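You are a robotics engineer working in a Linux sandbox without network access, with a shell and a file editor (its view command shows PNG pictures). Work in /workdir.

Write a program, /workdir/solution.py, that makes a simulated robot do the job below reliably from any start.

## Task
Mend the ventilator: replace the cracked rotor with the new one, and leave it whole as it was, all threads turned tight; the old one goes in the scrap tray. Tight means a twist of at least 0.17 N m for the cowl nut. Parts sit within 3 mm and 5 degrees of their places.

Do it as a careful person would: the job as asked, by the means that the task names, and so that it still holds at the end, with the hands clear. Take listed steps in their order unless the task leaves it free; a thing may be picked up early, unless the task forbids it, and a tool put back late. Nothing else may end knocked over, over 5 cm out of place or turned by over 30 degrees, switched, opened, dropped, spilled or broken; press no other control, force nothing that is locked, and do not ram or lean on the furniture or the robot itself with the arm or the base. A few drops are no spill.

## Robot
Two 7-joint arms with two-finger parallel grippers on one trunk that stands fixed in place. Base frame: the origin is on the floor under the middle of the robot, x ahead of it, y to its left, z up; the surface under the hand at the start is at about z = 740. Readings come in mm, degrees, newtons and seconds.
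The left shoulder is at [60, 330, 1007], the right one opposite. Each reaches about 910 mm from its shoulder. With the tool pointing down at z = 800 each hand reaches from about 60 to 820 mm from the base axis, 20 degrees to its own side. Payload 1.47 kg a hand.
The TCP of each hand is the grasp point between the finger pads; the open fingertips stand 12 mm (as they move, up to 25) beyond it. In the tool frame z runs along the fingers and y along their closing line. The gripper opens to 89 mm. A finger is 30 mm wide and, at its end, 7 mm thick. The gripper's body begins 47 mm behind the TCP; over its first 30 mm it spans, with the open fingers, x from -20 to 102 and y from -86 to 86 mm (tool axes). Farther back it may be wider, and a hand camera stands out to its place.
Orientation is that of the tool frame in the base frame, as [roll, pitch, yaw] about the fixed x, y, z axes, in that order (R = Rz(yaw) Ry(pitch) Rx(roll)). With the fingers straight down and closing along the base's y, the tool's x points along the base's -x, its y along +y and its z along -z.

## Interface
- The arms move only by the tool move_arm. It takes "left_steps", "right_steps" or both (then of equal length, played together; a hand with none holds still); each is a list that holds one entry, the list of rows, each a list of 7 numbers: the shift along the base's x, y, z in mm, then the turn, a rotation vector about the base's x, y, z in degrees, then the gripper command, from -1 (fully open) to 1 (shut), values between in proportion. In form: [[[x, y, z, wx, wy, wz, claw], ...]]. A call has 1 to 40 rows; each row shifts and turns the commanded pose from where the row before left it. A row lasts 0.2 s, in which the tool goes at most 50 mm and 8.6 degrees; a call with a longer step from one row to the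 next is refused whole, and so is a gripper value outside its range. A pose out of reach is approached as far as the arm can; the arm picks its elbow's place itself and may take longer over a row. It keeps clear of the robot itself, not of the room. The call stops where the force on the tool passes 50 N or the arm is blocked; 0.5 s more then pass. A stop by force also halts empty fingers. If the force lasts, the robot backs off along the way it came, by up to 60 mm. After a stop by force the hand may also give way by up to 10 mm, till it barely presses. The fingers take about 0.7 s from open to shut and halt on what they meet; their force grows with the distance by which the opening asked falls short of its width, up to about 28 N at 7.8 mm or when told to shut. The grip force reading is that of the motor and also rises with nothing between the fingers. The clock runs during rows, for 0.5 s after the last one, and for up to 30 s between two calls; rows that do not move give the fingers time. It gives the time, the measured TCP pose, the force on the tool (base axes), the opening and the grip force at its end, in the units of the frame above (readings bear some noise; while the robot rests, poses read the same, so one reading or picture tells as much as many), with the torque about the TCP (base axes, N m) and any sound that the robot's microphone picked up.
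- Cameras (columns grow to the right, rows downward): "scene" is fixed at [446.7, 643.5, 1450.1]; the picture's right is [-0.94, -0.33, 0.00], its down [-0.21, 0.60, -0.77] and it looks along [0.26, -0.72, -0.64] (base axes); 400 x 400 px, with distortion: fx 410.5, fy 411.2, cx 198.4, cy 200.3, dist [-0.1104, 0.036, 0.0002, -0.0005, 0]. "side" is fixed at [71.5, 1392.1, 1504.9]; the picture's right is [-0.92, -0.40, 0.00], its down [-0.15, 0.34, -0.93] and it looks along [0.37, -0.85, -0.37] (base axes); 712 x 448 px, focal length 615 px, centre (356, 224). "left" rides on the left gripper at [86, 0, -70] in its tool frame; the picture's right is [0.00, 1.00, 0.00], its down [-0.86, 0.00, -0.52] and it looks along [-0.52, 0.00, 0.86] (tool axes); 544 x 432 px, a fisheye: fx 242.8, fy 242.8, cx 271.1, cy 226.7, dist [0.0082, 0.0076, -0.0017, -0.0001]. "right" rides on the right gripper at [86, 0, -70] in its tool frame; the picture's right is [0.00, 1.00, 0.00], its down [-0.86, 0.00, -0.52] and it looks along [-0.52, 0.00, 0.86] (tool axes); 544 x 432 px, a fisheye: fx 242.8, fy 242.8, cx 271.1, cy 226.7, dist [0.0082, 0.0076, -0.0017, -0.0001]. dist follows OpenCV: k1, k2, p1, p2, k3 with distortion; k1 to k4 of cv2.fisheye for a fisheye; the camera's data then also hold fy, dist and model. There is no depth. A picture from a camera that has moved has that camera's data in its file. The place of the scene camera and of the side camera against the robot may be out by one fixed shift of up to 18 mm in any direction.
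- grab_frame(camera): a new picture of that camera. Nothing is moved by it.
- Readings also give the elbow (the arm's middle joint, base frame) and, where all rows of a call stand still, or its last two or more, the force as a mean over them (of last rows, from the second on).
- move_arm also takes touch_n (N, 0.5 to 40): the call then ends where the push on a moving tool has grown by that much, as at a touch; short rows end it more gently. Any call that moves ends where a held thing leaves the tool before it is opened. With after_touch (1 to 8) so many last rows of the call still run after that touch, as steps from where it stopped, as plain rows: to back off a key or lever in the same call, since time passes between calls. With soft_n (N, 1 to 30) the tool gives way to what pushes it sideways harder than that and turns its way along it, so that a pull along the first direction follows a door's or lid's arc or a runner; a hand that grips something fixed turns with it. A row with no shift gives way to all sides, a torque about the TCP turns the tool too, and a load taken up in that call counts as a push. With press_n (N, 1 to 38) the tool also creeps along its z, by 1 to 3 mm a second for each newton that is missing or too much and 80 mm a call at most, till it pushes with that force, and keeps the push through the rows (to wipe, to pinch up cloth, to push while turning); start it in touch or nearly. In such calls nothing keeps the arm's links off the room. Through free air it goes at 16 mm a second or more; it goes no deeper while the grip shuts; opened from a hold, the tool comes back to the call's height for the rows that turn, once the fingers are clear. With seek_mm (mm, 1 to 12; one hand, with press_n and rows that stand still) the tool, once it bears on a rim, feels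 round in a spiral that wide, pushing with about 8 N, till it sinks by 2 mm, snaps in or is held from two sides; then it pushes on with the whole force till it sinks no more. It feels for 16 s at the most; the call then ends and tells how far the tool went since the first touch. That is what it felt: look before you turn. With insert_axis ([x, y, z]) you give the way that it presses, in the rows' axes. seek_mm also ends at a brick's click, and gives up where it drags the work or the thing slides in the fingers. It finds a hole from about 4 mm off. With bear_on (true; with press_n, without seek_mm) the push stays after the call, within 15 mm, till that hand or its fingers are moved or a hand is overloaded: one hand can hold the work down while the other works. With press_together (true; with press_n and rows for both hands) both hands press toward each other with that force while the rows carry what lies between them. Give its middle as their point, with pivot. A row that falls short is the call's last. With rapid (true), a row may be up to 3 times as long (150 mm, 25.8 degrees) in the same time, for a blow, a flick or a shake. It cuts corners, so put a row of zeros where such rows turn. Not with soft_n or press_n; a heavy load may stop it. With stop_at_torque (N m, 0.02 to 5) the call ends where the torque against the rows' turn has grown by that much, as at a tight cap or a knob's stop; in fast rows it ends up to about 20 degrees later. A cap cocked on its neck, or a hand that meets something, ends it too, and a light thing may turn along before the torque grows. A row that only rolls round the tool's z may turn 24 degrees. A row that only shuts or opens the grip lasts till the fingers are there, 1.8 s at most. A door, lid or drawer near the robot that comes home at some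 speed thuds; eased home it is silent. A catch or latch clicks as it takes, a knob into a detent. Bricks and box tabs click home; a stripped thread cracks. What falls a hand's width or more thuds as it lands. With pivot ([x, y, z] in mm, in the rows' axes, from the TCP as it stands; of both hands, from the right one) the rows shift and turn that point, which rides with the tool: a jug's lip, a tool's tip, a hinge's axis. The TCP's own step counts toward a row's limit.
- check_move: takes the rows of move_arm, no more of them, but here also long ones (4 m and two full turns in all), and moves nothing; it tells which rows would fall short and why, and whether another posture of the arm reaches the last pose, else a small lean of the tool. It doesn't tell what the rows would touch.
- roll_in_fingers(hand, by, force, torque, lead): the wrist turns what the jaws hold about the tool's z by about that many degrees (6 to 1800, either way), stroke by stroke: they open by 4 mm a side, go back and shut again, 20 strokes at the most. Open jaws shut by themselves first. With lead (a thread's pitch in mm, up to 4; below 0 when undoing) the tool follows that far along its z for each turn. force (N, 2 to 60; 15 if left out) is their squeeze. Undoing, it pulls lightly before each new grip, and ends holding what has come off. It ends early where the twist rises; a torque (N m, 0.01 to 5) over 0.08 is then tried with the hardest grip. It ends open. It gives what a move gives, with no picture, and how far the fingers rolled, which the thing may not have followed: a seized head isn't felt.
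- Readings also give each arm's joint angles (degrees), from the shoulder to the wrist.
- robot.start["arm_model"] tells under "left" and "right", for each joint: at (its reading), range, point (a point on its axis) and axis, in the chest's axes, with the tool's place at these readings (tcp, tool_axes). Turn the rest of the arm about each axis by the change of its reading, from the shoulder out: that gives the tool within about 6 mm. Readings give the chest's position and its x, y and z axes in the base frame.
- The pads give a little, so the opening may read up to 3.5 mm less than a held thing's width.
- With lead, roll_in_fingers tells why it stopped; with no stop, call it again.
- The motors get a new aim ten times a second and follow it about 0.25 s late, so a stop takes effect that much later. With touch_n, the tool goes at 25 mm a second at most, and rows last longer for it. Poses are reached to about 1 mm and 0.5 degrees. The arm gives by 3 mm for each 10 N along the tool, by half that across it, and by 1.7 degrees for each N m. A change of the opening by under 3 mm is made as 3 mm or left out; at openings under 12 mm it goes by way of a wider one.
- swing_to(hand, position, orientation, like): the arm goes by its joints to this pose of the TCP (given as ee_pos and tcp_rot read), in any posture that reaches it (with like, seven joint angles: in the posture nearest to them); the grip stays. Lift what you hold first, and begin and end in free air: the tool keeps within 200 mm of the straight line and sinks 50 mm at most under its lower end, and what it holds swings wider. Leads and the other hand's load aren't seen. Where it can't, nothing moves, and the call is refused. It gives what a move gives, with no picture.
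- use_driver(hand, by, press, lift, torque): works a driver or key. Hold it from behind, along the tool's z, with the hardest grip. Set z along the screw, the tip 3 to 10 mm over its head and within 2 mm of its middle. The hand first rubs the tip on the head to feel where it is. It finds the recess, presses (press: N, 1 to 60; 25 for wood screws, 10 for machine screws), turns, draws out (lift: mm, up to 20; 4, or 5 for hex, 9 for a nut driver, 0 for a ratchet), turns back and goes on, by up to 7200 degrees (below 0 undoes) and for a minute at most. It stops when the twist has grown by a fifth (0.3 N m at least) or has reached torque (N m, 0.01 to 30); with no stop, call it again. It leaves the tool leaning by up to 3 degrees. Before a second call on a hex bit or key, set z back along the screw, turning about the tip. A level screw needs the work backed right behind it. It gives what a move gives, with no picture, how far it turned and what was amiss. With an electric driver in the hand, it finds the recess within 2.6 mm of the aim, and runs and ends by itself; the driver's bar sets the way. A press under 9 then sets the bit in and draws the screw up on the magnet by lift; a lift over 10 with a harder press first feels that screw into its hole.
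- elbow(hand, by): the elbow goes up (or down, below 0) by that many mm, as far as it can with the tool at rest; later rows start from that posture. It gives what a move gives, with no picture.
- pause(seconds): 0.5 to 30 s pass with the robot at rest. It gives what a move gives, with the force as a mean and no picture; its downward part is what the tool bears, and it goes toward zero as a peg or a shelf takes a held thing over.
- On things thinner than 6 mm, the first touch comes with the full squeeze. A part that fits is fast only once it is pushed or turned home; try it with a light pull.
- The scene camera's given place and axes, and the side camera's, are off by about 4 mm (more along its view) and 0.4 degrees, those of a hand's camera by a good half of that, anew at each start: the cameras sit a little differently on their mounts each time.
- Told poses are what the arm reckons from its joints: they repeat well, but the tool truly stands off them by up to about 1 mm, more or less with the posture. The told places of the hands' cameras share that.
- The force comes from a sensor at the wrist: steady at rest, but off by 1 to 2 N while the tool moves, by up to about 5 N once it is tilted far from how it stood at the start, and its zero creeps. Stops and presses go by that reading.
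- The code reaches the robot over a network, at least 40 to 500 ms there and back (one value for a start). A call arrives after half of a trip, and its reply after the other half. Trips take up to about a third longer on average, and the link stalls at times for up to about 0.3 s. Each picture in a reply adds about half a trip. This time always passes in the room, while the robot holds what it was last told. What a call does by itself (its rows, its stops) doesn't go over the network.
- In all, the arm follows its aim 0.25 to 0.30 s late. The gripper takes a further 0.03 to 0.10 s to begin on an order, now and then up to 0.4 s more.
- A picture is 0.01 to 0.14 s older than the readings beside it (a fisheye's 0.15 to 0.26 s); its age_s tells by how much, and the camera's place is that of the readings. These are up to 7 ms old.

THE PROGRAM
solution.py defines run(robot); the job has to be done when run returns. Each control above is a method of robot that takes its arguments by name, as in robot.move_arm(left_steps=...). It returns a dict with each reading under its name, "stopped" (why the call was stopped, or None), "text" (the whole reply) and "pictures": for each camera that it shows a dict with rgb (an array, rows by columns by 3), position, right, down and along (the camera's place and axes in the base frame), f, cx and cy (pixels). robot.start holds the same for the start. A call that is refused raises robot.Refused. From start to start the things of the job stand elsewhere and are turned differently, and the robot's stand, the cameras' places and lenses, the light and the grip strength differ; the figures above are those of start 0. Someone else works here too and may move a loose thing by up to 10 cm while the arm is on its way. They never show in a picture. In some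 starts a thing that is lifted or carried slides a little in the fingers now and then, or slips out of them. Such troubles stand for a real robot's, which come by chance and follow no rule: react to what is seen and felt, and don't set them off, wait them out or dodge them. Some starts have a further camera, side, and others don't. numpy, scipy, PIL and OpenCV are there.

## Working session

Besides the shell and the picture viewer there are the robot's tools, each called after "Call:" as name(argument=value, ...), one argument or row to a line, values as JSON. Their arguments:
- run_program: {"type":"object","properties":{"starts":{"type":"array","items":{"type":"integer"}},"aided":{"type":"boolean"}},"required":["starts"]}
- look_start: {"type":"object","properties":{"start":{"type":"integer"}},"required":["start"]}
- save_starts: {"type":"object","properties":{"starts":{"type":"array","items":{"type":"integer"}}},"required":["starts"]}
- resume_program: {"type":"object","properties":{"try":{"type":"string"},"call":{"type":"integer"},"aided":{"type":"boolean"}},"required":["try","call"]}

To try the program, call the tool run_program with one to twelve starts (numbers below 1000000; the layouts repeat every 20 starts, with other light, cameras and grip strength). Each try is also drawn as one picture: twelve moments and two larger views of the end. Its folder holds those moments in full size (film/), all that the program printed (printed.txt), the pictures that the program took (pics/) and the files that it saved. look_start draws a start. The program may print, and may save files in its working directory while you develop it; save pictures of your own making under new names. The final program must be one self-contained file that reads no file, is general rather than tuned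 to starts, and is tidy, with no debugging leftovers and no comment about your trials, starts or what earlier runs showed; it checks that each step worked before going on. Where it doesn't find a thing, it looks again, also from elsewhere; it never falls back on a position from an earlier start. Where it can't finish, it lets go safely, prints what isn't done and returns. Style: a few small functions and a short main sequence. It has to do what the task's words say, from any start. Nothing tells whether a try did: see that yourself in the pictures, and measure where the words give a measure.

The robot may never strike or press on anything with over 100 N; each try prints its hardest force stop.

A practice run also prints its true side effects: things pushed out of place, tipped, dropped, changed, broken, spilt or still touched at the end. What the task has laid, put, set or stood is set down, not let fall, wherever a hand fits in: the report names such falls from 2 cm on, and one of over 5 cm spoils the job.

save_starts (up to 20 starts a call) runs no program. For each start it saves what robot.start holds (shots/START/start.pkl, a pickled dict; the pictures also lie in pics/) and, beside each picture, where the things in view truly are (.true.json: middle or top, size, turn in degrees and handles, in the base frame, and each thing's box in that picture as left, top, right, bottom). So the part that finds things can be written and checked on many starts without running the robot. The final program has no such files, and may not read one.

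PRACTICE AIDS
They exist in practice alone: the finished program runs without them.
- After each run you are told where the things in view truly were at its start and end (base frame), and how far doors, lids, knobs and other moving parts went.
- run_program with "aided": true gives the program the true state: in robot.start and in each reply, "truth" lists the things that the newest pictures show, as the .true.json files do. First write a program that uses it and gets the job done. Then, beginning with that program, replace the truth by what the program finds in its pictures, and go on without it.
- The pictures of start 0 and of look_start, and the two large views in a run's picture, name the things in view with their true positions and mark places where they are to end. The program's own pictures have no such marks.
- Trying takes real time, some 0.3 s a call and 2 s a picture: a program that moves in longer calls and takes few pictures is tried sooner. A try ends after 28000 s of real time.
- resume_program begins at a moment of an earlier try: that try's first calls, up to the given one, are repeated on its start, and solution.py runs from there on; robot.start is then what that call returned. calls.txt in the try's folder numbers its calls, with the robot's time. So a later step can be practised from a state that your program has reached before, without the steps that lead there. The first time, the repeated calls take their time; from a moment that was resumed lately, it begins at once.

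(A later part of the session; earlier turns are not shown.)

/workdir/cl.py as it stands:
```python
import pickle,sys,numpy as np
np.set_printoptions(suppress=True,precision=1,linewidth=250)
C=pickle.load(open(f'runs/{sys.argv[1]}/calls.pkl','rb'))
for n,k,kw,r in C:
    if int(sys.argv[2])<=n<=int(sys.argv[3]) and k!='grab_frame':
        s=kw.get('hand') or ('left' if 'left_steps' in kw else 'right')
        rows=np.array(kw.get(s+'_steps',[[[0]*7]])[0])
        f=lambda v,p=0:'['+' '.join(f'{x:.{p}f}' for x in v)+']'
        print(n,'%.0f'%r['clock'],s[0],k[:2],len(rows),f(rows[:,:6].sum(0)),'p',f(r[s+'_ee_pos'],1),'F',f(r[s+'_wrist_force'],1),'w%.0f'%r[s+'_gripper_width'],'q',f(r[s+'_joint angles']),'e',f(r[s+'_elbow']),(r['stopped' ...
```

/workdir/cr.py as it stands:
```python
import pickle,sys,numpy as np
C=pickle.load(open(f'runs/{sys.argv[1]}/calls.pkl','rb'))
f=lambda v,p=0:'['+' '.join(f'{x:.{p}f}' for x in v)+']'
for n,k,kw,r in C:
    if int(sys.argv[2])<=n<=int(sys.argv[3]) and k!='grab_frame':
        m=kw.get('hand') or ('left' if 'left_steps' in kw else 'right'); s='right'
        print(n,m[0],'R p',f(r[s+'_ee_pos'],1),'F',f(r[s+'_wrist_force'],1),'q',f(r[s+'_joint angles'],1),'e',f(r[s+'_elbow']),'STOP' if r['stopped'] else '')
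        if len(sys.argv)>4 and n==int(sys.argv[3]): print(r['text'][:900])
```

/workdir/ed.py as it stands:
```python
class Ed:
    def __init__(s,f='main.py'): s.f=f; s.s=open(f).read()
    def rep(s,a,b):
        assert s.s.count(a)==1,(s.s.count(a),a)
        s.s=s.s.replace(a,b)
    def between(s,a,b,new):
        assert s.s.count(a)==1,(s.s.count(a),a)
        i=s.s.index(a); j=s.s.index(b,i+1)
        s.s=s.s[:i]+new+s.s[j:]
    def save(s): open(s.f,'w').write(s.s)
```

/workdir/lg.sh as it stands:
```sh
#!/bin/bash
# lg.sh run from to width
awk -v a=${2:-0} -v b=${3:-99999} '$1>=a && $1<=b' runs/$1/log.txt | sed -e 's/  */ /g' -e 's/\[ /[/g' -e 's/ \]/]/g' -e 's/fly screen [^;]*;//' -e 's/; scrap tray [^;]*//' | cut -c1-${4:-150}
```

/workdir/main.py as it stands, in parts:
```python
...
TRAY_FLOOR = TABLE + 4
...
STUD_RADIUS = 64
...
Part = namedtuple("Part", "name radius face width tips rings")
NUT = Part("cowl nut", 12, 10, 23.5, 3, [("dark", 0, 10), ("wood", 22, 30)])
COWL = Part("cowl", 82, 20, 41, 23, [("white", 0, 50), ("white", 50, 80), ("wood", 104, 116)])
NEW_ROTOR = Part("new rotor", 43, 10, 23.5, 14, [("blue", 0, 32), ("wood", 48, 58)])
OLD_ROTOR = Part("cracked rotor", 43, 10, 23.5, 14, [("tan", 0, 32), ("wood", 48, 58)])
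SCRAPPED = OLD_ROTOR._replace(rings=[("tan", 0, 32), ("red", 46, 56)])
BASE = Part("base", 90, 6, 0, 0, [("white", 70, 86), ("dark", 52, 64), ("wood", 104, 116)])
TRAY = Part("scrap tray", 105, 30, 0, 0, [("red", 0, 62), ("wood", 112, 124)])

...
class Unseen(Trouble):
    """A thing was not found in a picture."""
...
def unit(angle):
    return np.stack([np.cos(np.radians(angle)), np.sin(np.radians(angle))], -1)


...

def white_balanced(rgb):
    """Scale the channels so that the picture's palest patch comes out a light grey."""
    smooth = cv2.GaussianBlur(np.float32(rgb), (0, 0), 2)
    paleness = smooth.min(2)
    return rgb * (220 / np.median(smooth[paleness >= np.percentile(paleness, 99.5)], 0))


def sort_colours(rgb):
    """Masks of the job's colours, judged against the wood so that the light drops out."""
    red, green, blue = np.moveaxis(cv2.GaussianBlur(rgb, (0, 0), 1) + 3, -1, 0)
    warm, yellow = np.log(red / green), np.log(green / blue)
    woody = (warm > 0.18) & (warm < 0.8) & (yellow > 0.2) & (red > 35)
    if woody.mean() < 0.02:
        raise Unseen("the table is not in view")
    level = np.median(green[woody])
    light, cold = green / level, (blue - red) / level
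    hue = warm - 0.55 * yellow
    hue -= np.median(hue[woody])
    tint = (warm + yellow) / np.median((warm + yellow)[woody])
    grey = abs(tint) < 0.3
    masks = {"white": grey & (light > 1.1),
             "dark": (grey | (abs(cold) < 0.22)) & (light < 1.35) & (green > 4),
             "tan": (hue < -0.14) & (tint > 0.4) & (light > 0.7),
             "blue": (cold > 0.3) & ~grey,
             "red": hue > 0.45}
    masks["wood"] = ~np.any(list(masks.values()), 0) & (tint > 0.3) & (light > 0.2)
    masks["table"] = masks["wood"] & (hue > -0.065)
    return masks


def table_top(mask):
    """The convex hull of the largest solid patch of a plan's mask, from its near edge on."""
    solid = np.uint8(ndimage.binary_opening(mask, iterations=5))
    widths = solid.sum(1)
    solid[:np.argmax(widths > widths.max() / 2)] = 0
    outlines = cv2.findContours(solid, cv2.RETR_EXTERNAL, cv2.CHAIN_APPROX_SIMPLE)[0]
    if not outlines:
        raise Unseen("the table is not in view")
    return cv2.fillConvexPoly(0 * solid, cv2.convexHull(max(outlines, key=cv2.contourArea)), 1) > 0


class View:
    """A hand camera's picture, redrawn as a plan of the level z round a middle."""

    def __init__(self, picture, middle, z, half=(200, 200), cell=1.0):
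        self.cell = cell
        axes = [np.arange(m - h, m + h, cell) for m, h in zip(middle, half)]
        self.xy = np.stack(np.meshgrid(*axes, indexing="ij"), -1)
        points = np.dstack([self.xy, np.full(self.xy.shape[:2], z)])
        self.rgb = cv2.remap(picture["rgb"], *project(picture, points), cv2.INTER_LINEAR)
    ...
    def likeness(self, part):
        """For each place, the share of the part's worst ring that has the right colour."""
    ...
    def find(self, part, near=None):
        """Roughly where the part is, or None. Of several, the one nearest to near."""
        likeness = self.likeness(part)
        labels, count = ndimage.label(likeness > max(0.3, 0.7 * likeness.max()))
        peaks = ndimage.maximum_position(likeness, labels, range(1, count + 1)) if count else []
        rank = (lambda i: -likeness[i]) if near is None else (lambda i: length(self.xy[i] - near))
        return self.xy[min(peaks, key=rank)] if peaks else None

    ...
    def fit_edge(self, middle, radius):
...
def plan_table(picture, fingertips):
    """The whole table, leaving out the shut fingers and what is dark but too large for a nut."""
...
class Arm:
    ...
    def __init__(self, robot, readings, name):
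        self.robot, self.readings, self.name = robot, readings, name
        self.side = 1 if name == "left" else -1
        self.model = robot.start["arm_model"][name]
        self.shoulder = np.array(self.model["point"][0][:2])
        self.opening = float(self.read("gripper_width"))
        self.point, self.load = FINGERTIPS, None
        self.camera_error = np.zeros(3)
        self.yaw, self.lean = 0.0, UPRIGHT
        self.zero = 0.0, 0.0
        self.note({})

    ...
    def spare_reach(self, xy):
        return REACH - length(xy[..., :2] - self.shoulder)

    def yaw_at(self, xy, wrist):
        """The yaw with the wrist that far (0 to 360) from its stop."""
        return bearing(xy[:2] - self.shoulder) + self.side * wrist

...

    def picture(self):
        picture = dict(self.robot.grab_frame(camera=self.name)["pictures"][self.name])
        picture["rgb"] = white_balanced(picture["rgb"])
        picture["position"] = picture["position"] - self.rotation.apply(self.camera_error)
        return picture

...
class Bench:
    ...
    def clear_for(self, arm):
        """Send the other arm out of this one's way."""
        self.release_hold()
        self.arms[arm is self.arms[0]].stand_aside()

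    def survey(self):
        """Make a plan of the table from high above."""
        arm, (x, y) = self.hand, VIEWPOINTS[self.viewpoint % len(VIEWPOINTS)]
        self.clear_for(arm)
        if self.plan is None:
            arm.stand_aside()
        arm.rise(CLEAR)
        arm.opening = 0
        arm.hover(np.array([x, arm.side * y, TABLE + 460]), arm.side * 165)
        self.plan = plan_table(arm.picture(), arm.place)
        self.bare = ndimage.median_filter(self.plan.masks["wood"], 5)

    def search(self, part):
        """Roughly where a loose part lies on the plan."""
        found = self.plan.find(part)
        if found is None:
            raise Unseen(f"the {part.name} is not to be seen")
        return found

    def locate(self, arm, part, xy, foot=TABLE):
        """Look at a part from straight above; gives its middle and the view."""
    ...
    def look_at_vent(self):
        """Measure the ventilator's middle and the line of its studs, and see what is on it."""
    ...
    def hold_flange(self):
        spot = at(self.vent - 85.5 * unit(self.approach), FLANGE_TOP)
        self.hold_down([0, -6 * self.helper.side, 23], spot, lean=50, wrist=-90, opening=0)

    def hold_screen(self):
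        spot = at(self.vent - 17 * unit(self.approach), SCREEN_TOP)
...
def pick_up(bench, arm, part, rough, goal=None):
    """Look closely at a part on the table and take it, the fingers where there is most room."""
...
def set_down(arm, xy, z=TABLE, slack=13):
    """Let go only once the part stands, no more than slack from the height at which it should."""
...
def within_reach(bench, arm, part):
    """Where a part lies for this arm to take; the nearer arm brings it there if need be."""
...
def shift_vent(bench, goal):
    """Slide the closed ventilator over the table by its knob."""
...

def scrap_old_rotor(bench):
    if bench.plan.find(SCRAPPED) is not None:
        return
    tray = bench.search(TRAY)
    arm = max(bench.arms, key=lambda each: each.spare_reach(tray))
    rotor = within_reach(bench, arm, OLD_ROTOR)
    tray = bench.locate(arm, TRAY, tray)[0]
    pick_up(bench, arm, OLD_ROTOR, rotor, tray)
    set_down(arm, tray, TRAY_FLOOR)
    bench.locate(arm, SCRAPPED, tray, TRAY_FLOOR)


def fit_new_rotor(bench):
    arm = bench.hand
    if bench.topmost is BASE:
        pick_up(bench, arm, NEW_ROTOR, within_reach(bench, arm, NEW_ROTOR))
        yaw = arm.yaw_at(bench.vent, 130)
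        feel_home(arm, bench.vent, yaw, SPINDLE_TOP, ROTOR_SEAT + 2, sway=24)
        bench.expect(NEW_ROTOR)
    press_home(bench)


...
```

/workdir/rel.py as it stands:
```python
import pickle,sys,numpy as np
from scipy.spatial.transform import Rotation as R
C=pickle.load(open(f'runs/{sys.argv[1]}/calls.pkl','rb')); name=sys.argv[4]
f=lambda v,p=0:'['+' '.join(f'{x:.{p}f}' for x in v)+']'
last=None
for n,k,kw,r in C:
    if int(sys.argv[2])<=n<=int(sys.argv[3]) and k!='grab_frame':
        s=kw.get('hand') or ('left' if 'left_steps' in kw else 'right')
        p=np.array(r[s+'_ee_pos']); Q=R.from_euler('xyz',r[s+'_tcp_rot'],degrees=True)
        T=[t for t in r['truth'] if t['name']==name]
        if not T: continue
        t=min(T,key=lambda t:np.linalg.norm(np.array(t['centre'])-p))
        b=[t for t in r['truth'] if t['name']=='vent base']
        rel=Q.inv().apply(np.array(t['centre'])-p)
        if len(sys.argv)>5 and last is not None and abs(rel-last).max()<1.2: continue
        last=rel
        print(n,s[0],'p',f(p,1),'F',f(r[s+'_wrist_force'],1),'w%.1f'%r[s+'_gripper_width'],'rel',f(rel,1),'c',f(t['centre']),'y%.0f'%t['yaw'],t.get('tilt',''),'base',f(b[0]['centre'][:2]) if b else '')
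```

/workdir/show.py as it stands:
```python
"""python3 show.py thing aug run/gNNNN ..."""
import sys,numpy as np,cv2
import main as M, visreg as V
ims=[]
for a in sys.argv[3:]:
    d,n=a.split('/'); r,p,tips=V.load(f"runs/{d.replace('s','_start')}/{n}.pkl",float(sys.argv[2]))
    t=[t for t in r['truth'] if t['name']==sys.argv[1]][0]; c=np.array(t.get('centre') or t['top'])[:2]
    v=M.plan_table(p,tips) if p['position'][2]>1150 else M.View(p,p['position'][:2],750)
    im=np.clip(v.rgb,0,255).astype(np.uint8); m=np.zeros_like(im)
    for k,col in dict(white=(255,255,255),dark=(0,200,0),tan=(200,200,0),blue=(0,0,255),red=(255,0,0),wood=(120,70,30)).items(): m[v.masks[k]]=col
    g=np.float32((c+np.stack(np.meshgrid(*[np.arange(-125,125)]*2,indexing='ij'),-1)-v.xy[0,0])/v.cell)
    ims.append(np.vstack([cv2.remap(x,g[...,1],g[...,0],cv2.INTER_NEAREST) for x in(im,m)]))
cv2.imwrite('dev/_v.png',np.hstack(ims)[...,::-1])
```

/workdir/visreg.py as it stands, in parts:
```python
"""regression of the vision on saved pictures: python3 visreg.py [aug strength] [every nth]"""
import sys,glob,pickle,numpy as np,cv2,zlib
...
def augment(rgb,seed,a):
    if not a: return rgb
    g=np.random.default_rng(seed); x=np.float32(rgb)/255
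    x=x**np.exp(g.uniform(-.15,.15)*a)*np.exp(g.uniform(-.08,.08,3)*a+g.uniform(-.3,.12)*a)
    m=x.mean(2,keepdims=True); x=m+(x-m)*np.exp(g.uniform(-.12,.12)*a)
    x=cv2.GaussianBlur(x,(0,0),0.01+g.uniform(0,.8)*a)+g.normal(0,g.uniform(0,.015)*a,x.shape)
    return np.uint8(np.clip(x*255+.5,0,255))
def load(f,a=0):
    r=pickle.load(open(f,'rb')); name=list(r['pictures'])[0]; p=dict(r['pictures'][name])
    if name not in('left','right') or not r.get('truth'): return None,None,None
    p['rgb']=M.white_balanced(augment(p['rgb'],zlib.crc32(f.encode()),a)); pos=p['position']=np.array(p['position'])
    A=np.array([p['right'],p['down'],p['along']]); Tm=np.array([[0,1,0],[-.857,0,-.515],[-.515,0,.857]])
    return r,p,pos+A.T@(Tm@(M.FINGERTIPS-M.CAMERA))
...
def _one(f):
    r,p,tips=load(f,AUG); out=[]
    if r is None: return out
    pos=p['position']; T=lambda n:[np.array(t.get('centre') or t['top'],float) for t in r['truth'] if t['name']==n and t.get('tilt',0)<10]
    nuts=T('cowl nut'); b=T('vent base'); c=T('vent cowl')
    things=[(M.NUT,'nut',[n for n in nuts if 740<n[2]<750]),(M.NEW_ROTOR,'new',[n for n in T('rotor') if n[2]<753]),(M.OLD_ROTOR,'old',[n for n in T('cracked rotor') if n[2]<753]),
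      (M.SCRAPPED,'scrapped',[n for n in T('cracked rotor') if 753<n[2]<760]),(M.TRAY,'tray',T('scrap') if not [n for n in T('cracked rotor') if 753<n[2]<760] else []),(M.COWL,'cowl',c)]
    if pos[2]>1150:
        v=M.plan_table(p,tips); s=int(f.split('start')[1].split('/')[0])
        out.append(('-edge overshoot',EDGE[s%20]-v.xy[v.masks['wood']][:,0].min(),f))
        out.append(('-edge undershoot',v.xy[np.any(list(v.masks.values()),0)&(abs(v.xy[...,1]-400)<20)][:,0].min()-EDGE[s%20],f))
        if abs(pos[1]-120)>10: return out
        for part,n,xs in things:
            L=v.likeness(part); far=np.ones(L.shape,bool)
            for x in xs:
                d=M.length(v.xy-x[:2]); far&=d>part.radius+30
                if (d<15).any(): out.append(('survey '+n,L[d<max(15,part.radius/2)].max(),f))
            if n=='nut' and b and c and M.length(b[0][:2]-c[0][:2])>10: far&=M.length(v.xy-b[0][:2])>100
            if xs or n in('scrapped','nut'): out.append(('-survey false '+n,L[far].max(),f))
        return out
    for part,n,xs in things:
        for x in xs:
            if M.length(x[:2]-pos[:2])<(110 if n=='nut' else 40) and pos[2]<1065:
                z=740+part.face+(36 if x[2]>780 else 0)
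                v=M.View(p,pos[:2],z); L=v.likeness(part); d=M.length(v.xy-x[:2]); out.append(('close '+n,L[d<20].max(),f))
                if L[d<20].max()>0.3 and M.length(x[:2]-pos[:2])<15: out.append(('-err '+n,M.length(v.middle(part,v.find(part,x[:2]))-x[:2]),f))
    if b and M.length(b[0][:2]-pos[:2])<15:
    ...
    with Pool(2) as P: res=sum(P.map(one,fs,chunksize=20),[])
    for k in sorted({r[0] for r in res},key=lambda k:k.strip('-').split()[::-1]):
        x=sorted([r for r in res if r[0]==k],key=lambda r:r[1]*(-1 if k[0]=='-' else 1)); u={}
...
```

View /workdir/dev/_v.png

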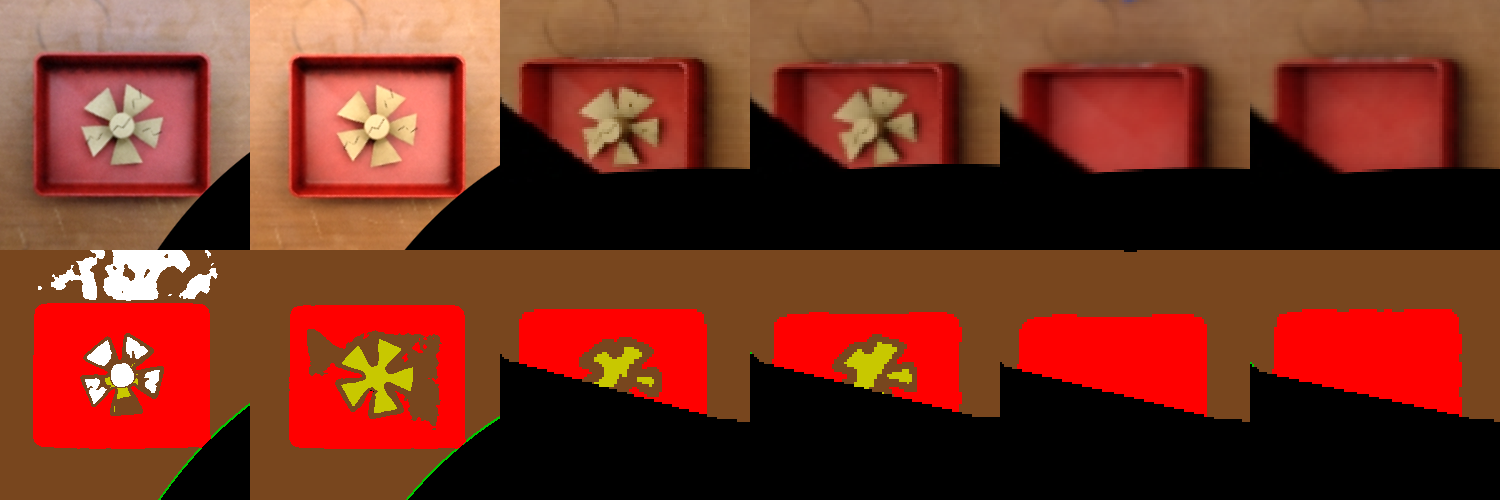

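```bash
cd /workdir && python3 - <<'EOF'
from ed import Ed
e=Ed()
e.between('def white_balanced(','def sort_colours','''def palest_colour(rgb):
    """The proportions of red, green and blue in a picture's palest patch."""
    smooth = cv2.GaussianBlur(np.float32(rgb), (0, 0), 2)
    paleness = smooth.min(2)
    colour = np.median(smooth[paleness >= np.percentile(paleness, 99.5)], 0)
    return colour / colour.mean()


''')
e.between('    def picture(self):','        picture["position"] =','''    def picture(self, set_white=False):
        """A white-balanced picture; set the white only with the ventilator in view."""
        picture = dict(self.robot.grab_frame(camera=self.name)["pictures"][self.name])
        if set_white:
            self.white = palest_colour(picture["rgb"])
        picture["rgb"] = np.float32(picture["rgb"] / self.white)
''')
e.rep("        self.camera_error = np.zeros(3)\n","        self.camera_error, self.white = np.zeros(3), np.ones(3)\n")
e.rep("plan_table(arm.picture(), arm.place)","plan_table(arm.picture(set_white=True), arm.place)")
e.rep("wrist=-90, opening=0)\n","wrist=-90, opening=0)\n        self.helper.picture(set_white=True)\n")
e.rep('"red": hue > 0.45}','"red": (hue > 0.25) & (tint > 0.3)}')
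e.rep('masks["table"] = masks["wood"] & (hue > -0.065)','masks["table"] = masks["wood"] & (hue > -0.065) | masks["red"]')
e.rep('[("red", 0, 62), ("wood", 112, 124)]','[("red", 0, 62)]')
e.rep('''COWL = Part("cowl", 82, 20, 41, 23, [("white", 0, 50), ("white", 50, 80), ("wood", 104, 116)])''','''COWL = Part("cowl", 82, 20, 41, 23,
            [("white", 0, 50), ("white", 50, 80), ("wood", 104, 110), ("wood", 110, 116)])''')
e.between('def scrap_old_rotor','def fit_new_rotor','''def scrap_old_rotor(bench):
    tray = bench.search(TRAY)
    arm = max(bench.arms, key=lambda each: each.spare_reach(tray))
    if bench.plan.find(OLD_ROTOR) is not None:
        rotor = within_reach(bench, arm, OLD_ROTOR)
        tray = bench.locate(arm, TRAY, tray)[0]
        pick_up(bench, arm, OLD_ROTOR, rotor, tray)
        set_down(arm, tray, TRAY_FLOOR)
    bench.clear_for(arm)
    bench.locate(arm, SCRAPPED, tray, TRAY_FLOOR)


''')
e.save()
e=Ed('visreg.py')
e.between("    p['rgb']=M.white_balanced","; pos=p['position']","""    d=f.rsplit('/',1)[0]; seed=zlib.crc32(f.encode()); w=white_src(d,name)
    p['rgb']=np.float32(augment(p['rgb'],seed,a)/M.palest_colour(augment(w,seed,a)))""")
e.rep("def load(f,a=0):","""import functools
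@functools.lru_cache(4)
def white_src(d,name):
    best=None
    for f in sorted(glob.glob(d+'/g*.pkl')):
        r=pickle.load(open(f,'rb'))
        if name in r['pictures']:
            x=r['pictures'][name]['rgb']
            if name=='left': return x
            q=np.percentile(x.min(2),99.5)/np.median(x.min(2))
            if best is None or q>best[0]: best=q,x
    return best[1]
def load(f,a=0):""")
e.rep("T('scrap') if not [n for n in T('cracked rotor') if 753<n[2]<760] else []","T('scrap')")
e.rep("('scrapped','nut')","('old','nut')")
e.save()
EOF
export OMP_NUM_THREADS=1 OPENBLAS_NUM_THREADS=1; time python3 visreg.py 0 | grep -v "^-err"
```

```text
base 718 med 0.89 | 0.79(028s156/g0234) 0.80(032s192/g0342)
blue on base 304 med 0.78 | 0.42(032s192/g0440) 0.45(032s197/g0428)
-no blue on base 414 med 0.00 | 0.00(028s163/g0233) 0.00(028s154/g0238)
tan on base 162 med 0.72 | 0.63(031s185/g0189) 0.68(027s145/g0205)
-no tan on base 556 med 0.00 | 0.00(025s120/g0265) 0.00(025s121/g0265)
close cowl 1725 med 0.81 | 0.55(032s195/g0589) 0.55(031s185/g0342)
-survey false cowl 620 med 0.11 | 0.27(031s186/g0263) 0.22(032s192/g0282)
survey cowl 620 med 0.97 | 0.29(033s212/g0074) 0.52(033s203/g0071)
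close new 83 med 0.75 | 0.73(027s142/g0253) 0.73(032s194/g0329)
-survey false new 375 med 0.00 | 0.03(027s140/g0252) 0.03(028s156/g0242)
survey new 375 med 0.82 | 0.76(031s191/g0247) 0.76(027s151/g0025)
close nut 163 med 0.99 | 0.69(033s203/g0381) 0.69(028s163/g0324)
-survey false nut 622 med 0.24 | 0.55(032s196/g0533) 0.46(033s203/g0581)
survey nut 739 med 0.81 | 0.58(029s148/g0429) 0.61(027s149/g0245)
close old 42 med 0.71 | 0.67(027s142/g0230) 0.69(028s150/g0250)
-survey false old 622 med 0.09 | 0.22(033s203/g0230) 0.20(031s183/g0192)
survey old 35 med 0.75 | 0.64(027s142/g0223) 0.65(028s150/g0238)
-base when cowl on 1652 med 0.06 | 0.10(032s195/g0703) 0.10(031s185/g0573)
-edge overshoot 643 med -2.50 | 5.00(028s157/g0008) 5.00(033s216/g0008)
close scrapped 36 med 0.61 | 0.58(027s142/g0244) 0.58(032s194/g0278)
-survey false scrapped 320 med 0.00 | 0.00(028s160/g0349) 0.00(028s154/g0276)
survey scrapped 320 med 0.46 | 0.32(032s194/g0382) 0.33(031s186/g0263)
-bare stud 932 med 0.02 | 0.12(031s185/g0173) 0.09(027s145/g0492)
nut on stud 2372 med 0.90 | 0.59(027s145/g0156) 0.73(032s196/g0650)
close tray 122 med 1.00 | 0.72(031s188/g0276) 0.72(027s142/g0244)
-survey false tray 622 med 0.18 | 0.29(033s214/g0008) 0.27(033s212/g0008)
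survey tray 622 med 0.79 | 0.64(031s190/g0365) 0.64(028s160/g0349)
-edge undershoot 643 med 2.50 | 8.00(026s127/g0008) 8.00(026s131/g0008)
real	4m0.608s
user	7m26.263s
sys	0m22.737s
```

```bash
cd /workdir && export OMP_NUM_THREADS=1 OPENBLAS_NUM_THREADS=1; time python3 visreg.py 1 | cut -c1-110
```

```text
base 718 med 0.89 | 0.78(028s156/g0235) 0.79(031s180/g0196)
blue on base 304 med 0.77 | 0.42(032s192/g0379) 0.45(032s197/g0428)
-no blue on base 414 med 0.00 | 0.01(028s154/g0239) 0.00(028s159/g0246)
tan on base 162 med 0.72 | 0.62(031s185/g0194) 0.64(027s142/g0183)
-no tan on base 556 med 0.00 | 0.00(032s192/g0415) 0.00(028s156/g0235)
close cowl 1725 med 0.80 | 0.54(032s195/g0589) 0.54(031s185/g0342)
-err cowl 1705 med 2.32 | 20.35(031s185/g0342) 19.55(033s210/g0010)
-survey false cowl 620 med 0.11 | 0.27(031s186/g0263) 0.22(032s192/g0253)
survey cowl 620 med 0.97 | 0.15(033s203/g0230) 0.29(033s212/g0074)
close new 83 med 0.75 | 0.73(027s142/g0253) 0.73(032s194/g0288)
-err new 83 med 2.35 | 6.28(027s147/g0252) 5.51(028s155/g0292)
-survey false new 375 med 0.00 | 0.03(027s140/g0008) 0.03(031s187/g0174)
survey new 375 med 0.83 | 0.74(027s151/g0008) 0.76(031s191/g0198)
close nut 163 med 0.98 | 0.68(028s163/g0324) 0.69(033s203/g0381)
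-err nut 98 med 2.35 | 4.58(027s147/g0456) 3.94(028s160/g0382)
-survey false nut 622 med 0.24 | 0.55(032s196/g0533) 0.46(027s143/g0063)
survey nut 739 med 0.80 | 0.56(029s148/g0429) 0.59(027s149/g0158)
close old 42 med 0.71 | 0.47(031s181/g0251) 0.56(027s150/g0248)
-err old 42 med 2.26 | 10.71(031s181/g0251) 5.59(027s145/g0254)
-survey false old 622 med 0.08 | 0.23(033s203/g0230) 0.20(031s183/g0192)
survey old 35 med 0.73 | 0.62(027s150/g0239) 0.62(027s141/g0231)
-base when cowl on 1652 med 0.06 | 0.10(032s195/g0660) 0.10(031s185/g0395)
-edge overshoot 643 med -2.50 | 7.50(033s216/g0315) 5.00(028s157/g0008)
close scrapped 36 med 0.60 | 0.52(027s149/g0240) 0.52(028s152/g0287)
-err scrapped 36 med 2.34 | 5.35(027s150/g0262) 5.31(033s214/g0333)
-survey false scrapped 320 med 0.00 | 0.00(027s147/g0266) 0.00(028s160/g0349)
survey scrapped 320 med 0.45 | 0.06(032s194/g0382) 0.11(031s186/g0580)
-bare stud 932 med 0.01 | 0.12(031s185/g0173) 0.09(028s159/g0365)
nut on stud 2372 med 0.90 | 0.59(027s145/g0157) 0.73(032s196/g0651)
close tray 122 med 1.00 | 0.72(028s153/g0282) 0.72(027s142/g0244)
-err tray 108 med 2.34 | 6.07(033s214/g0315) 5.88(027s143/g0195)
-survey false tray 622 med 0.19 | 0.41(031s185/g0319) 0.34(031s181/g0325)
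survey tray 622 med 0.79 | 0.64(031s190/g0365) 0.64(028s160/g0349)
-edge undershoot 643 med 2.50 | 15.50(029s144/g0008) 15.50(033s204/g0517)
real	5m20.949s
user	10m6.061s
sys	0m21.282s
```

```bash
cd /workdir && python3 show.py "vent cowl" 1 031s185/g0342 033s210/g0010 033s203/g0230 033s212/g0074; python3 - <<'EOF'
import numpy as np, main as M, visreg as V
for f in ['031_start185/g0342','033_start210/g0010']:
    r,p,_=V.load(f'runs/{f}.pkl',1); c=np.array([t for t in r['truth'] if t['name']=='vent cowl'][0]['centre'][:2])
    v=M.View(p,p['position'][:2],796); x=v.find(M.COWL,c); print(x-c,end=' ')
    for i in range(4): x=v.fit_edge(x,82); print((x-c).round(1),end=' ')
    print()
EOF
```

```text
[-17.1  11.7] [-16.8  11.6] [-16.3  11.2] [-16.7  11.6] [-16.4  11.2] 
[-14.3  12. ] [-15.3  11.8] [-15.9  11.2] [-16.3  10.8] [-17.6  10.9] 
```

View /workdir/dev/_v.png

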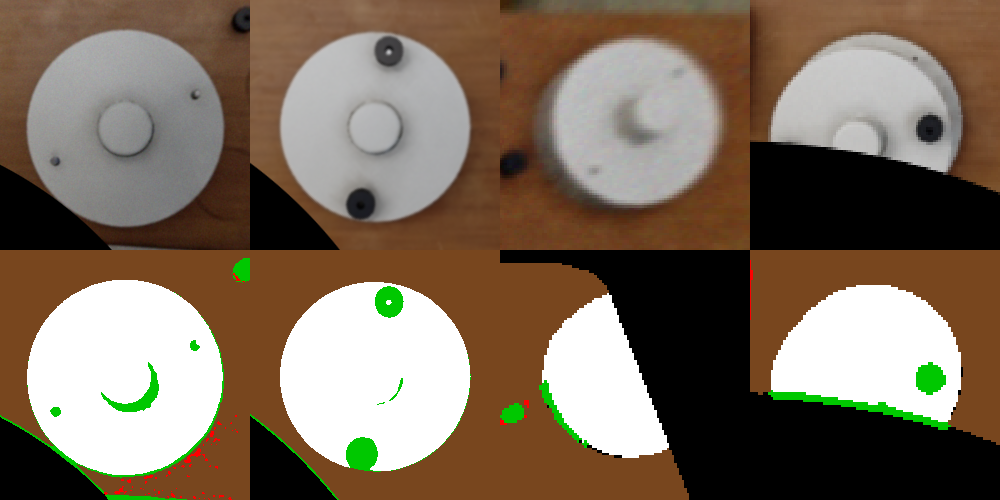

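```bash
cd /workdir && python3 - <<'EOF'
from ed import Ed
e=Ed()
e.rep('''[("white", 0, 50), ("white", 50, 80), ("wood", 104, 110), ("wood", 110, 116)])''','''[("white", 0, 70), ("white", 72, 80), ("wood", 104, 116)])''')
e.rep('''COWL = Part("cowl", 82, 20, 41, 23,
            [''','''COWL = Part("cowl", 82, 20, 41, 23, [''')
e.rep('(hue > 0.25)','(hue > 0.33)')
e.between('def table_top(','class View','''def table_top(mask):
    """The convex hull of a plan's mask, without the rows and columns that hold little of it."""
    solid = ndimage.median_filter(mask, 5)
    for axis in (1, 0):
        counts = solid.sum(axis, keepdims=True)
        solid &= counts > 0.3 * counts.max()
    if not solid.any():
        raise Unseen("the table is not in view")
    hull = cv2.convexHull(cv2.findNonZero(np.uint8(solid)))
    return cv2.fillConvexPoly(np.uint8(solid), hull, 1) > 0


''')
e.save()
e=Ed('visreg.py')
e.rep("        if abs(pos[1]-120)>10: return out\n","        if abs(pos[1]-120)>10: return out\n        out.append(('left end %02d'%(s%20),v.xy[v.masks['wood']][:,1].max(),f))\n")
e.rep("    for k in sorted({r[0] for r in res}","    print({k[-2:]:[int(g([r[1] for r in res if r[0]==k])) for g in(min,max)] for k in sorted({r[0] for r in res}) if 'left end' in k})\n    for k in sorted({r[0] for r in res if 'left end' not in r[0] and not('survey' in r[0] and 'scrapped' in r[0])}")
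e.save()
EOF
export OMP_NUM_THREADS=1 OPENBLAS_NUM_THREADS=1; time python3 visreg.py 1 | grep -E "cowl|tray|edge|nut|trouble|\{"
```

```text
{'00': [745, 762], '01': [755, 762], '02': [757, 762], '03': [797, 797], '04': [797, 797], '05': [797, 797], '06': [710, 717], '07': [755, 762], '08': [787, 797], '09': [797, 797], '10': [757, 765], '11': [797, 797], '12': [710, 720], '13': [797, 797], '14': [705, 712], '15': [797, 797], '16': [797, 797], '17': [705, 715], '18': [707, 710], '19': [705, 717]}
close cowl 1725 med 0.81 | 0.65(031s185/g0464) 0.69(027s145/g0432)
-err cowl 1705 med 2.32 | 5.81(027s147/g0038) 4.76(028s160/g0611)
-survey false cowl 620 med 0.15 | 0.47(031s186/g0263) 0.45(032s192/g0253)
survey cowl 620 med 0.97 | 0.34(033s212/g0074) 0.73(033s203/g0605)
close nut 163 med 0.98 | 0.68(028s163/g0324) 0.69(033s203/g0381)
-err nut 98 med 2.35 | 4.58(027s147/g0456) 3.94(028s160/g0382)
-survey false nut 622 med 0.23 | 0.55(032s196/g0533) 0.46(027s143/g0063)
survey nut 739 med 0.80 | 0.56(029s148/g0429) 0.59(027s149/g0158)
-base when cowl on 1652 med 0.06 | 0.10(032s195/g0660) 0.10(031s185/g0395)
-edge overshoot 643 med -0.50 | 205.00(032s192/g0430) 7.50(028s157/g0008)
nut on stud 2372 med 0.90 | 0.59(027s145/g0157) 0.73(032s196/g0651)
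close tray 122 med 1.00 | 0.69(027s142/g0244) 0.70(028s153/g0282)
-err tray 108 med 2.31 | 5.56(033s214/g0315) 5.40(027s147/g0209)
-survey false tray 622 med 0.17 | 0.27(033s214/g0455) 0.26(028s158/g0192)
survey tray 622 med 0.77 | 0.61(031s190/g0365) 0.62(028s160/g0349)
-edge undershoot 643 med 0.50 | 8.00(026s127/g0008) 8.00(027s151/g0506)
real	5m31.668s
user	9m47.260s
sys	0m46.888s
```

```bash
cd /workdir && ./lg.sh 033_start211 60 80 260; python3 cr.py 033_start211 68 78 | cut -c1-200; ./lg.sh 033_start204 380 480 150 | grep -v "take cowl"
```

```text
61 115 roll 49 False yaw 233 push 0.2 twist -0.01 [619.5 370.28 799.2]
66 122 locate cowl [618.89 370.16] 0.84
66 122 vent [618.89 370.16] 126.3 cowl [1, -1] base [619, 371, 771] y-54;  cowl [619, 371, 795] y-54; rotor [700, 130, 751] y-78; nut [582, 422, 803] y-54; nut [657, 319, 803] y-54
66 122 == take off the nuts
71 130 locate cowl [619.23 370.18] 0.83
71 130 vent [619.23 370.18] 126.3 cowl [1, -1] base [619, 371, 771] y-54;  cowl [619, 371, 795] y-54; rotor [700, 130, 751] y-78; nut [582, 422, 803] y-54; nut [657, 319, 803] y-54
74 142 !! ['right hand out of reach, approached as far as the arm can: row 8 (row 8: the arm is stretched; short by 8.0 mm and 0.0 degrees)'] 
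75 143 !! ['right hand out of reach, approached as far as the arm can: row 2 (row 2: the arm is stretched; short by 6.0 mm and 0.0 degrees)'] 
77 152 lower right [532.63 304.68 741.74]
77 152 TROUBLE the helping hand did not find the ventilator ['attempt:1056', 'take_off_nuts:883', 'hold_flange:568', 'hold_down:563'] base [619, 371, 771] y-54;  cowl [619, 371, 795] y-54; rotor [700, 130, 751] y-78; nut [582, 422, 803] y-54; nut [657, 319, 80
77 152 == take off the nuts
78 153 !! ['right hand out of reach, approached as far as the arm can: row 1 (row 1: the arm is stretched; short by 3.0 mm and 0.0 degrees)'] 
79 154 !! ['right hand out of reach, approached as far as the arm can: row 1 (row 1: the arm is stretched; short by 5.0 mm and 0.0 degrees)'] 
69 l R p [440.0 -499.9 1024.6] F [0.4 -0.3 0.0] q [-22.3 -11.9 -1.5 120.1 -0.5 71.8 -29.7] e [51 -328 1305] 
72 r R p [586.4 -326.3 949.3] F [0.6 -1.3 -1.9] q [-23.6 -3.1 19.8 135.3 -102.6 8.2 -159.3] e [98 -327 1302] 
73 r R p [492.2 275.3 889.3] F [1.7 -1.4 -0.3] q [-92.5 -72.3 102.2 60.3 -103.3 -39.3 -100.5] e [124 -50 1086] 
74 r R p [520.5 296.9 794.2] F [1.6 -1.4 -0.4] q [-106.3 -90.5 87.2 33.0 -92.1 -40.9 -83.7] e [193 -64 1007] 
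75 r R p [521.5 297.6 791.2] F [1.4 -1.4 -0.4] q [-108.2 -91.4 84.5 29.1 -91.4 -41.4 -80.8] e [201 -68 1005] 
76 r R p [521.6 296.3 761.0] F [1.3 -1.5 0.3] q [-107.3 -94.1 85.1 31.3 -89.5 -38.8 -82.2] e [197 -66 990] STOP
77 r R p [521.5 296.3 761.0] F [1.3 -1.6 0.4] q [-107.4 -94.1 85.0 31.0 -89.6 -38.8 -82.0] e [197 -66 990] STOP
78 r R p [521.6 296.3 761.0] F [1.3 -1.3 -0.1] q [-107.4 -94.1 85.0 31.0 -89.5 -38.8 -82.0] e [197 -66 990] 
380 641 fast True -3.0 [422.62 37.96 778.8]
382 643 == put the cowl on
388 650 locate base [423.23 38.27] 0.91
388 650 vent [423.23 38.27] 123.1 new rotor [] base [420, 38, 771] y-57;  cowl [441, 324, 759] y-56; rotor [420, 39, 777] y-59; nut [386, 190, 747] y-
388 650 search cowl [440. 332.5] 1.00
390 653 locate cowl [442.91 324.5] 0.88
402 671 lower left [426.99 38.18 794.1]
406 676 lower left [423.76 37.99 787.]
409 683 lower left [422.41 38.86 784.21]
415 693 lower left [427.03 37.86 788.5]
419 699 lower left [424.79 37.88 785.5]
422 705 lower left [423.47 38.83 784.7]
428 715 lower left [427.18 38.24 785.8]
433 722 lower left [421.58 38.79 786.4]
438 731 lower left [420.47 38.43 781.6]
445 742 lower left [427.13 37.76 790.2]
450 750 lower left [424. 38.71 783.8]
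455 760 lower left [423.18 39.88 778.7]
461 765 locate cowl [419.19 40.95] 0.97
461 765 vent [419.19 40.95] 120.6 cowl [] base [417, 38, 771] y-57;  cowl [421, 41, 801] y-60 t8; rotor [416, 39, 777] y-59; nut [386, 190, 747] y-175
465 772 lower left [419.97 41.48 822.5]
468 775 locate cowl [419.71 40.91] 1.00
475 784 TROUBLE the cowl lay askew ['attempt:1056', 'fit_cowl:951', 'touch_seated:800'] base [415, 38, 771] y-57;  cowl [417, 40, 801] y-60 t5; rotor 
475 784 == put the cowl on
475 784 spot cowl [437.5 325.]
```

```bash
cd /workdir && python3 - <<'EOF'
from ed import Ed
e=Ed()
e.between('    level = np.median(green[woody])','    grey = abs(tint)','''    tint, hue = warm + yellow, warm - 0.55 * yellow
    level, wood_tint, wood_hue = (np.median(layer[woody]) for layer in (green, tint, hue))
    light, cold = green / level, (blue - red) / level
    tint, hue = tint / wood_tint, (hue - wood_hue) / wood_tint
''')
e.rep('(hue < -0.14)','(hue < -0.165)'); e.rep('(hue > 0.33)','(hue > 0.4)'); e.rep('(hue > -0.065)','(hue > -0.07)')
e.rep('''    for axis in (1, 0):
        counts = solid.sum(axis, keepdims=True)
        solid &= counts > 0.3 * counts.max()''','''    for axis, least in ((1, 0.4), (0, 0.25)):
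        counts = solid.sum(axis, keepdims=True)
        solid &= counts > least * counts.max()''')
e.rep('''# rings: (colour, inner radius, outer radius) as seen from above.
Part = namedtuple("Part", "name radius face width tips rings")''','''# rings: (colour, inner radius, outer radius) as seen from above; least: the likeness it must have.
Part = namedtuple("Part", "name radius face width tips rings least", defaults=[0.3])''')
e.rep('("wood", 104, 116)])\nNEW','("wood", 104, 116)], 0.5)\nNEW')
e.rep('max(0.3, 0.7 * likeness.max())','max(part.least, 0.7 * likeness.max())')
e.between('    too_far = STUD_RADIUS + 10','    bench.approach = free','''    for each, needed in ((bench.helper, -110), (arm, STUD_RADIUS + 10)):
        too_far = needed - each.spare_reach(bench.vent)
        if too_far > 10:
            shift_vent(bench, bench.vent - too_far * unit(each.yaw_at(bench.vent, 0)))
            bench.look_at_vent()
''')
e.save()
EOF
cat > fits.py <<'EOF'
"""for each put-on: errors of the part against the base at each try's first descent"""
import pickle,sys,numpy as np,re
for run in sys.argv[2:]:
    C={c[0]:c for c in pickle.load(open(f'runs/{run}/calls.pkl','rb'))}; out=[]; on=False
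    title,name=dict(cowl=('put the cowl on','vent cowl'),rotor=('press the new','rotor'))[sys.argv[1]]
    for l in open(f'runs/{run}/log.txt'):
        n=int(l.split()[0])
        if '==' in l: on=title in l; continue
        if not on or n not in C: continue
        T={t['name']:t for t in C[n][3].get('truth',[])}
        if 'vent base' not in T: continue
        b=T['vent base']
        if '  vent [' in l and 'cowl [' not in l.split('base [')[0]:
            x=[float(v) for v in re.findall(r'-?\d+\.?\d*',l.split('vent [')[1])[:3]]
            out.append('seen(%.1f %.1f %.0f°)'%(x[0]-b['centre'][0],x[1]-b['centre'][1],(x[2]-b['yaw']+90)%180-90))
        if ' lower' in l and name in T and C[n][3]['left_gripper_width']>15:
            t=T[name]; d=np.array(t['centre'])-b['centre']
            if abs(d[:2]).max()<20: out.append('[%d %d z%d %d° t%d]'%(d[0],d[1],d[2]-(24 if name!='rotor' else 7),(t['yaw']-b['yaw']+90)%180-90,t['tilt']))
    print(run[:3]+'s'+run[-3:],*out)
EOF
python3 fits.py cowl $(cd runs; ls -d 028* 031* 033*) | sed 's/ t0//g' | cut -c1-420
```

```text
028s150 seen(0.3 -0.4 -0°) seen(0.3 -0.2 -0°) [5 0 z11 0°] [0 0 z0 0°]
028s152 seen(0.0 -0.5 0°) [4 -2 z11 0°] [1 0 z0 0° t1]
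028s153 seen(-0.8 -1.1 -0°) [3 -1 z11 0°] [-1 -1 z0 0°]
028s154 seen(-0.2 0.4 -0°) [3 0 z11 0° t1] [-1 1 z0 0° t1]
028s155 seen(0.3 -0.5 0°) [5 -1 z11 0°] [0 -1 z0 1°]
028s156 seen(-0.1 0.5 0°) [4 0 z11 0°] [0 1 z0 1°]
028s157 seen(-0.6 -0.1 0°) seen(-0.5 0.0 0°) [4 -1 z11 0°] [0 0 z0 0°]
028s158 seen(0.2 0.7 0°) [5 0 z11 0°] [0 0 z0 0°]
028s159 seen(0.7 -0.2 0°) [4 -1 z11 0°] [0 0 z0 0°]
028s160 seen(0.9 -0.2 0°) [6 0 z11 0°] [1 0 z0 0°]
028s163 seen(0.5 1.3 -0°) [6 1 z11 0°] [1 1 z0 0°]
028s165 seen(0.4 -0.4 0°) [5 0 z11 0°] [1 0 z0 0°]
031s180 seen(-0.9 -0.1 -0°) [3 0 z11 0°] [-1 0 z0 0°]
031s181 seen(0.2 -0.6 -1°) [5 -2 z11 0°] [1 0 z10 0°] [0 0 z0 1°]
031s182 seen(-0.4 0.3 0°) [4 0 z11 5°] [0 0 z11 4°] [-2 -1 z8 3° t3] [1 -3 z11 3°] [0 0 z0 0° t1]
031s183 seen(0.8 0.8 0°) seen(0.9 0.7 0°) [5 1 z11 1° t1] [1 0 z0 1°]
031s184 seen(-0.1 0.7 0°) [4 0 z11 0° t1] [1 0 z0 0°]
031s185 seen(0.4 0.4 -0°) [5 0 z11 0°] [1 0 z0 0°]
031s186 seen(-1.4 0.8 -0°) [4 -1 z11 0°] [0 0 z0 0°]
031s187 seen(0.6 -0.3 -0°) [4 0 z11 0°] [0 0 z0 0°]
031s188 seen(0.4 -0.3 0°) seen(0.5 -0.3 0°) [5 0 z11 0°] [0 0 z0 0°]
031s189 seen(-1.2 -0.4 -0°) [3 1 z11 0°] [-1 0 z0 0°]
031s190 seen(0.4 0.3 -0°) [5 0 z11 0°] [1 0 z0 0°]
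031s191 seen(-0.6 -0.3 -0°) [4 0 z11 0°] [0 0 z0 0°]
033s203 seen(-1.0 0.1 -0°) [5 0 z11 0°] [0 1 z0 0°]
033s204 seen(3.2 0.3 0°) [5 0 z11 -3°] [2 0 z11 -3°] [3 2 z8 -3° t3] [8 0 z13 -2°] [5 0 z11 -2°] [3 2 z10 -2° t1] [7 1 z11 -2°] [1 2 z11 -2° t1] [3 1 z6 -2° t5] [10 0 z14 -2° t3] [7 1 z11 -2° t1] [3 2 z6 -3° t5] seen(2.0 -0.5 -0°) [4 0 z11 0°] [0 -1 z0 0° t1]
033s210 seen(-0.1 0.2 -0°) seen(0.2 0.4 -0°) [4 0 z11 0°] [1 1 z0 0°] [1 1 z0 0°]
033s211
033s212 seen(-0.3 -1.1 -1°) [4 -1 z11 0°] [0 -1 z0 0°]
033s214 seen(0.2 -0.2 -0°) [5 0 z11 0°] [0 -1 z0 -1°]
033s215
033s216 seen(0.3 -1.0 -0°) [4 0 z11 0°] [1 0 z0 0°]
```

```bash
cd /workdir && ./lg.sh 033_start204 50 135 110 | grep -E "vent \[|take|roll|==" ; python3 rel.py 033_start204 55 72 "vent cowl" | cut -c1-120; python3 cl.py 033_start204 53 72 | cut -c1-120
```

```text
55 84 == line up the ventilator
62 92 vent [419.84 39.57] 65.5 cowl [1, -1] base [418, 40, 771] y-114;  cowl [418, 40, 795] y-114; rotor [380,
65 98 take cowl [419.58 39.78 776.] [0.32 0. 47.2]
70 106 roll 55 False yaw 197 push 0.1 twist 0.00 [419.58 39.69 799.4]
75 112 vent [419.25 39.] 120.5 cowl [1, -1] base [418, 40, 771] y-59;  cowl [418, 40, 795] y-59; rotor [380, -
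75 112 == take off the nuts
80 118 vent [420. 39.67] 121.0 cowl [1, -1] base [418, 40, 771] y-59;  cowl [418, 40, 795] y-59; rotor [380, -
89 134 vent [420. 39.86] 120.6 cowl [1, -1] base [418, 40, 771] y-59;  cowl [418, 40, 795] y-59; rotor [380, -
96 148 roll 300 False yaw 294 push -0.2 twist -0.02 [387.17 94.49 799.2]
102 154 vent [420.03 39.92] 120.5 cowl [1, -1] base [418, 40, 771] y-59;  cowl [418, 40, 795] y-60; rotor [380
111 171 roll 300 False yaw 288 push 2.5 twist 0.00 [452.36 -15.65 801.2]
126 195 vent [419.95 40.38] 120.6 cowl [1, -1] base [418, 40, 771] y-59;  cowl [418, 40, 795] y-59; rotor [380
131 206 roll 300 False yaw 294 push 2.9 twist -0.01 [387. 95.51 800.2]
56 l p [556.0 142.1 1130.3] F [0.1 -0.2 -0.1] w0.0 rel [-107.0 134.7 335.1] c [418 40 795] y-114 0 base [418 40]
58 l p [379.2 118.9 985.2] F [0.0 -0.2 -0.1] w0.0 rel [88.4 -9.0 189.8] c [418 40 795] y-114 0 base [418 40]
61 l p [388.9 119.7 986.4] F [0.3 0.0 0.1] w0.0 rel [84.5 1.0 191.6] c [418 40 795] y-114 0 base [418 40]
63 l p [419.9 38.5 854.7] F [0.1 0.1 0.1] w55.9 rel [0.2 2.1 59.7] c [418 40 795] y-114 0 base [418 40]
64 l p [419.7 40.2 823.0] F [-0.1 -0.2 -0.1] w55.9 rel [1.2 1.3 28.0] c [418 40 795] y-114 0 base [418 40]
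65 l p [419.7 40.2 823.2] F [0.0 0.1 0.1] w41.5 rel [1.2 1.3 28.2] c [418 40 795] y-114 0 base [418 40]
66 l p [419.7 40.2 823.2] F [0.0 -0.1 0.1] w55.9 rel [1.2 1.3 28.2] c [418 40 795] y-114 0 base [418 40]
67 l p [419.9 40.9 823.3] F [0.1 0.0 0.0] w55.9 rel [-0.9 2.0 28.3] c [418 40 795] y-114 0 base [418 40]
68 l p [419.7 39.9 823.5] F [0.1 -0.1 -0.1] w55.9 rel [-1.4 0.9 28.5] c [418 40 795] y-114 0 base [418 40]
69 l p [419.5 39.6 823.7] F [-0.2 -0.1 0.1] w41.5 rel [-0.8 1.3 28.7] c [418 39 795] y-114 0 base [418 39]
70 l p [419.5 39.8 823.9] F [0.4 -0.2 0.0] w41.5 rel [-1.4 -0.8 28.9] c [418 40 795] y-59 0 base [418 40]
71 l p [419.6 39.7 823.9] F [-0.1 0.1 0.0] w55.9 rel [-1.5 -0.9 28.9] c [418 40 795] y-59 0 base [418 40]
72 l p [419.7 39.8 854.2] F [0.3 -0.2 0.0] w55.9 rel [-1.6 -0.3 59.2] c [418 40 795] y-59 0 base [418 40]
53 83 l sw 1 [0 0 0 0 0 0] p [440.4 499.9 1024.6] F [-0.1 0.1 0.0] w56 q [-24 -12 0 120 0 72 -30] e [51 326 1305] 
54 84 l mo 2 [0 0 0 0 0 0] p [440.3 499.9 1024.6] F [-0.1 0.1 0.2] w56 q [-24 -12 0 120 0 72 -30] e [51 326 1305] 
56 88 l mo 12 [117 -358 105 -0 0 -9] p [556.0 142.1 1130.3] F [0.1 -0.2 -0.1] w0 q [1 14 25 74 -6 93 9] e [176 307 1280]
58 90 l mo 9 [-178 -24 -144 0 0 -55] p [379.2 118.9 985.2] F [0.0 -0.2 -0.1] w0 q [6 -19 25 131 8 66 -44] e [6 313 1299]
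61 92 l mo 3 [10 1 1 -0 0 1] p [388.9 119.7 986.4] F [0.3 0.0 0.1] w0 q [5 -18 25 130 8 66 -43] e [15 312 1301] 
63 95 l mo 8 [31 -80 -132 0 -0 -60] p [419.9 38.5 854.7] F [0.1 0.1 0.1] w56 q [12 9 28 127 -6 45 -86] e [144 288 1289] 
64 97 l mo 7 [-0 1 -31 -0 -0 0] p [419.7 40.2 823.0] F [-0.1 -0.2 -0.1] w56 q [12 12 27 129 -9 40 -84] e [161 284 1283] 
65 98 l mo 2 [0 0 0 0 0 0] p [419.7 40.2 823.2] F [0.0 0.1 0.1] w42 q [12 12 27 129 -9 40 -84] e [161 284 1283] 
66 100 l mo 2 [0 0 0 0 0 0] p [419.7 40.2 823.2] F [0.0 -0.1 0.1] w56 q [12 12 27 129 -9 40 -84] e [161 284 1283] 
67 101 l mo 4 [0 0 0 0 0 90] p [419.9 40.9 823.3] F [0.1 0.0 0.0] w56 q [23 12 16 129 -6 40 4] e [154 275 1284] 
68 102 l mo 1 [-0 -1 0 -0 0 0] p [419.7 39.9 823.5] F [0.1 -0.1 -0.1] w56 q [22 12 17 129 -5 40 4] e [154 275 1284] 
69 103 l mo 2 [0 0 0 0 0 0] p [419.5 39.6 823.7] F [-0.2 -0.1 0.1] w42 q [22 12 17 129 -5 40 4] e [154 275 1284] 
70 106 l mo 12 [0 0 0 0 0 55] p [419.5 39.8 823.9] F [0.4 -0.2 0.0] w42 q [28 11 11 130 -3 39 58] e [149 271 1285] 
71 108 l mo 2 [0 0 0 0 0 0] p [419.6 39.7 823.9] F [-0.1 0.1 0.0] w56 q [28 11 11 130 -3 39 58] e [150 271 1285] 
72 109 l mo 2 [0 -0 31 0 0 0] p [419.7 39.8 854.2] F [0.3 -0.2 0.0] w56 q [28 8 11 128 -2 45 57] e [136 278 1290] 
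```

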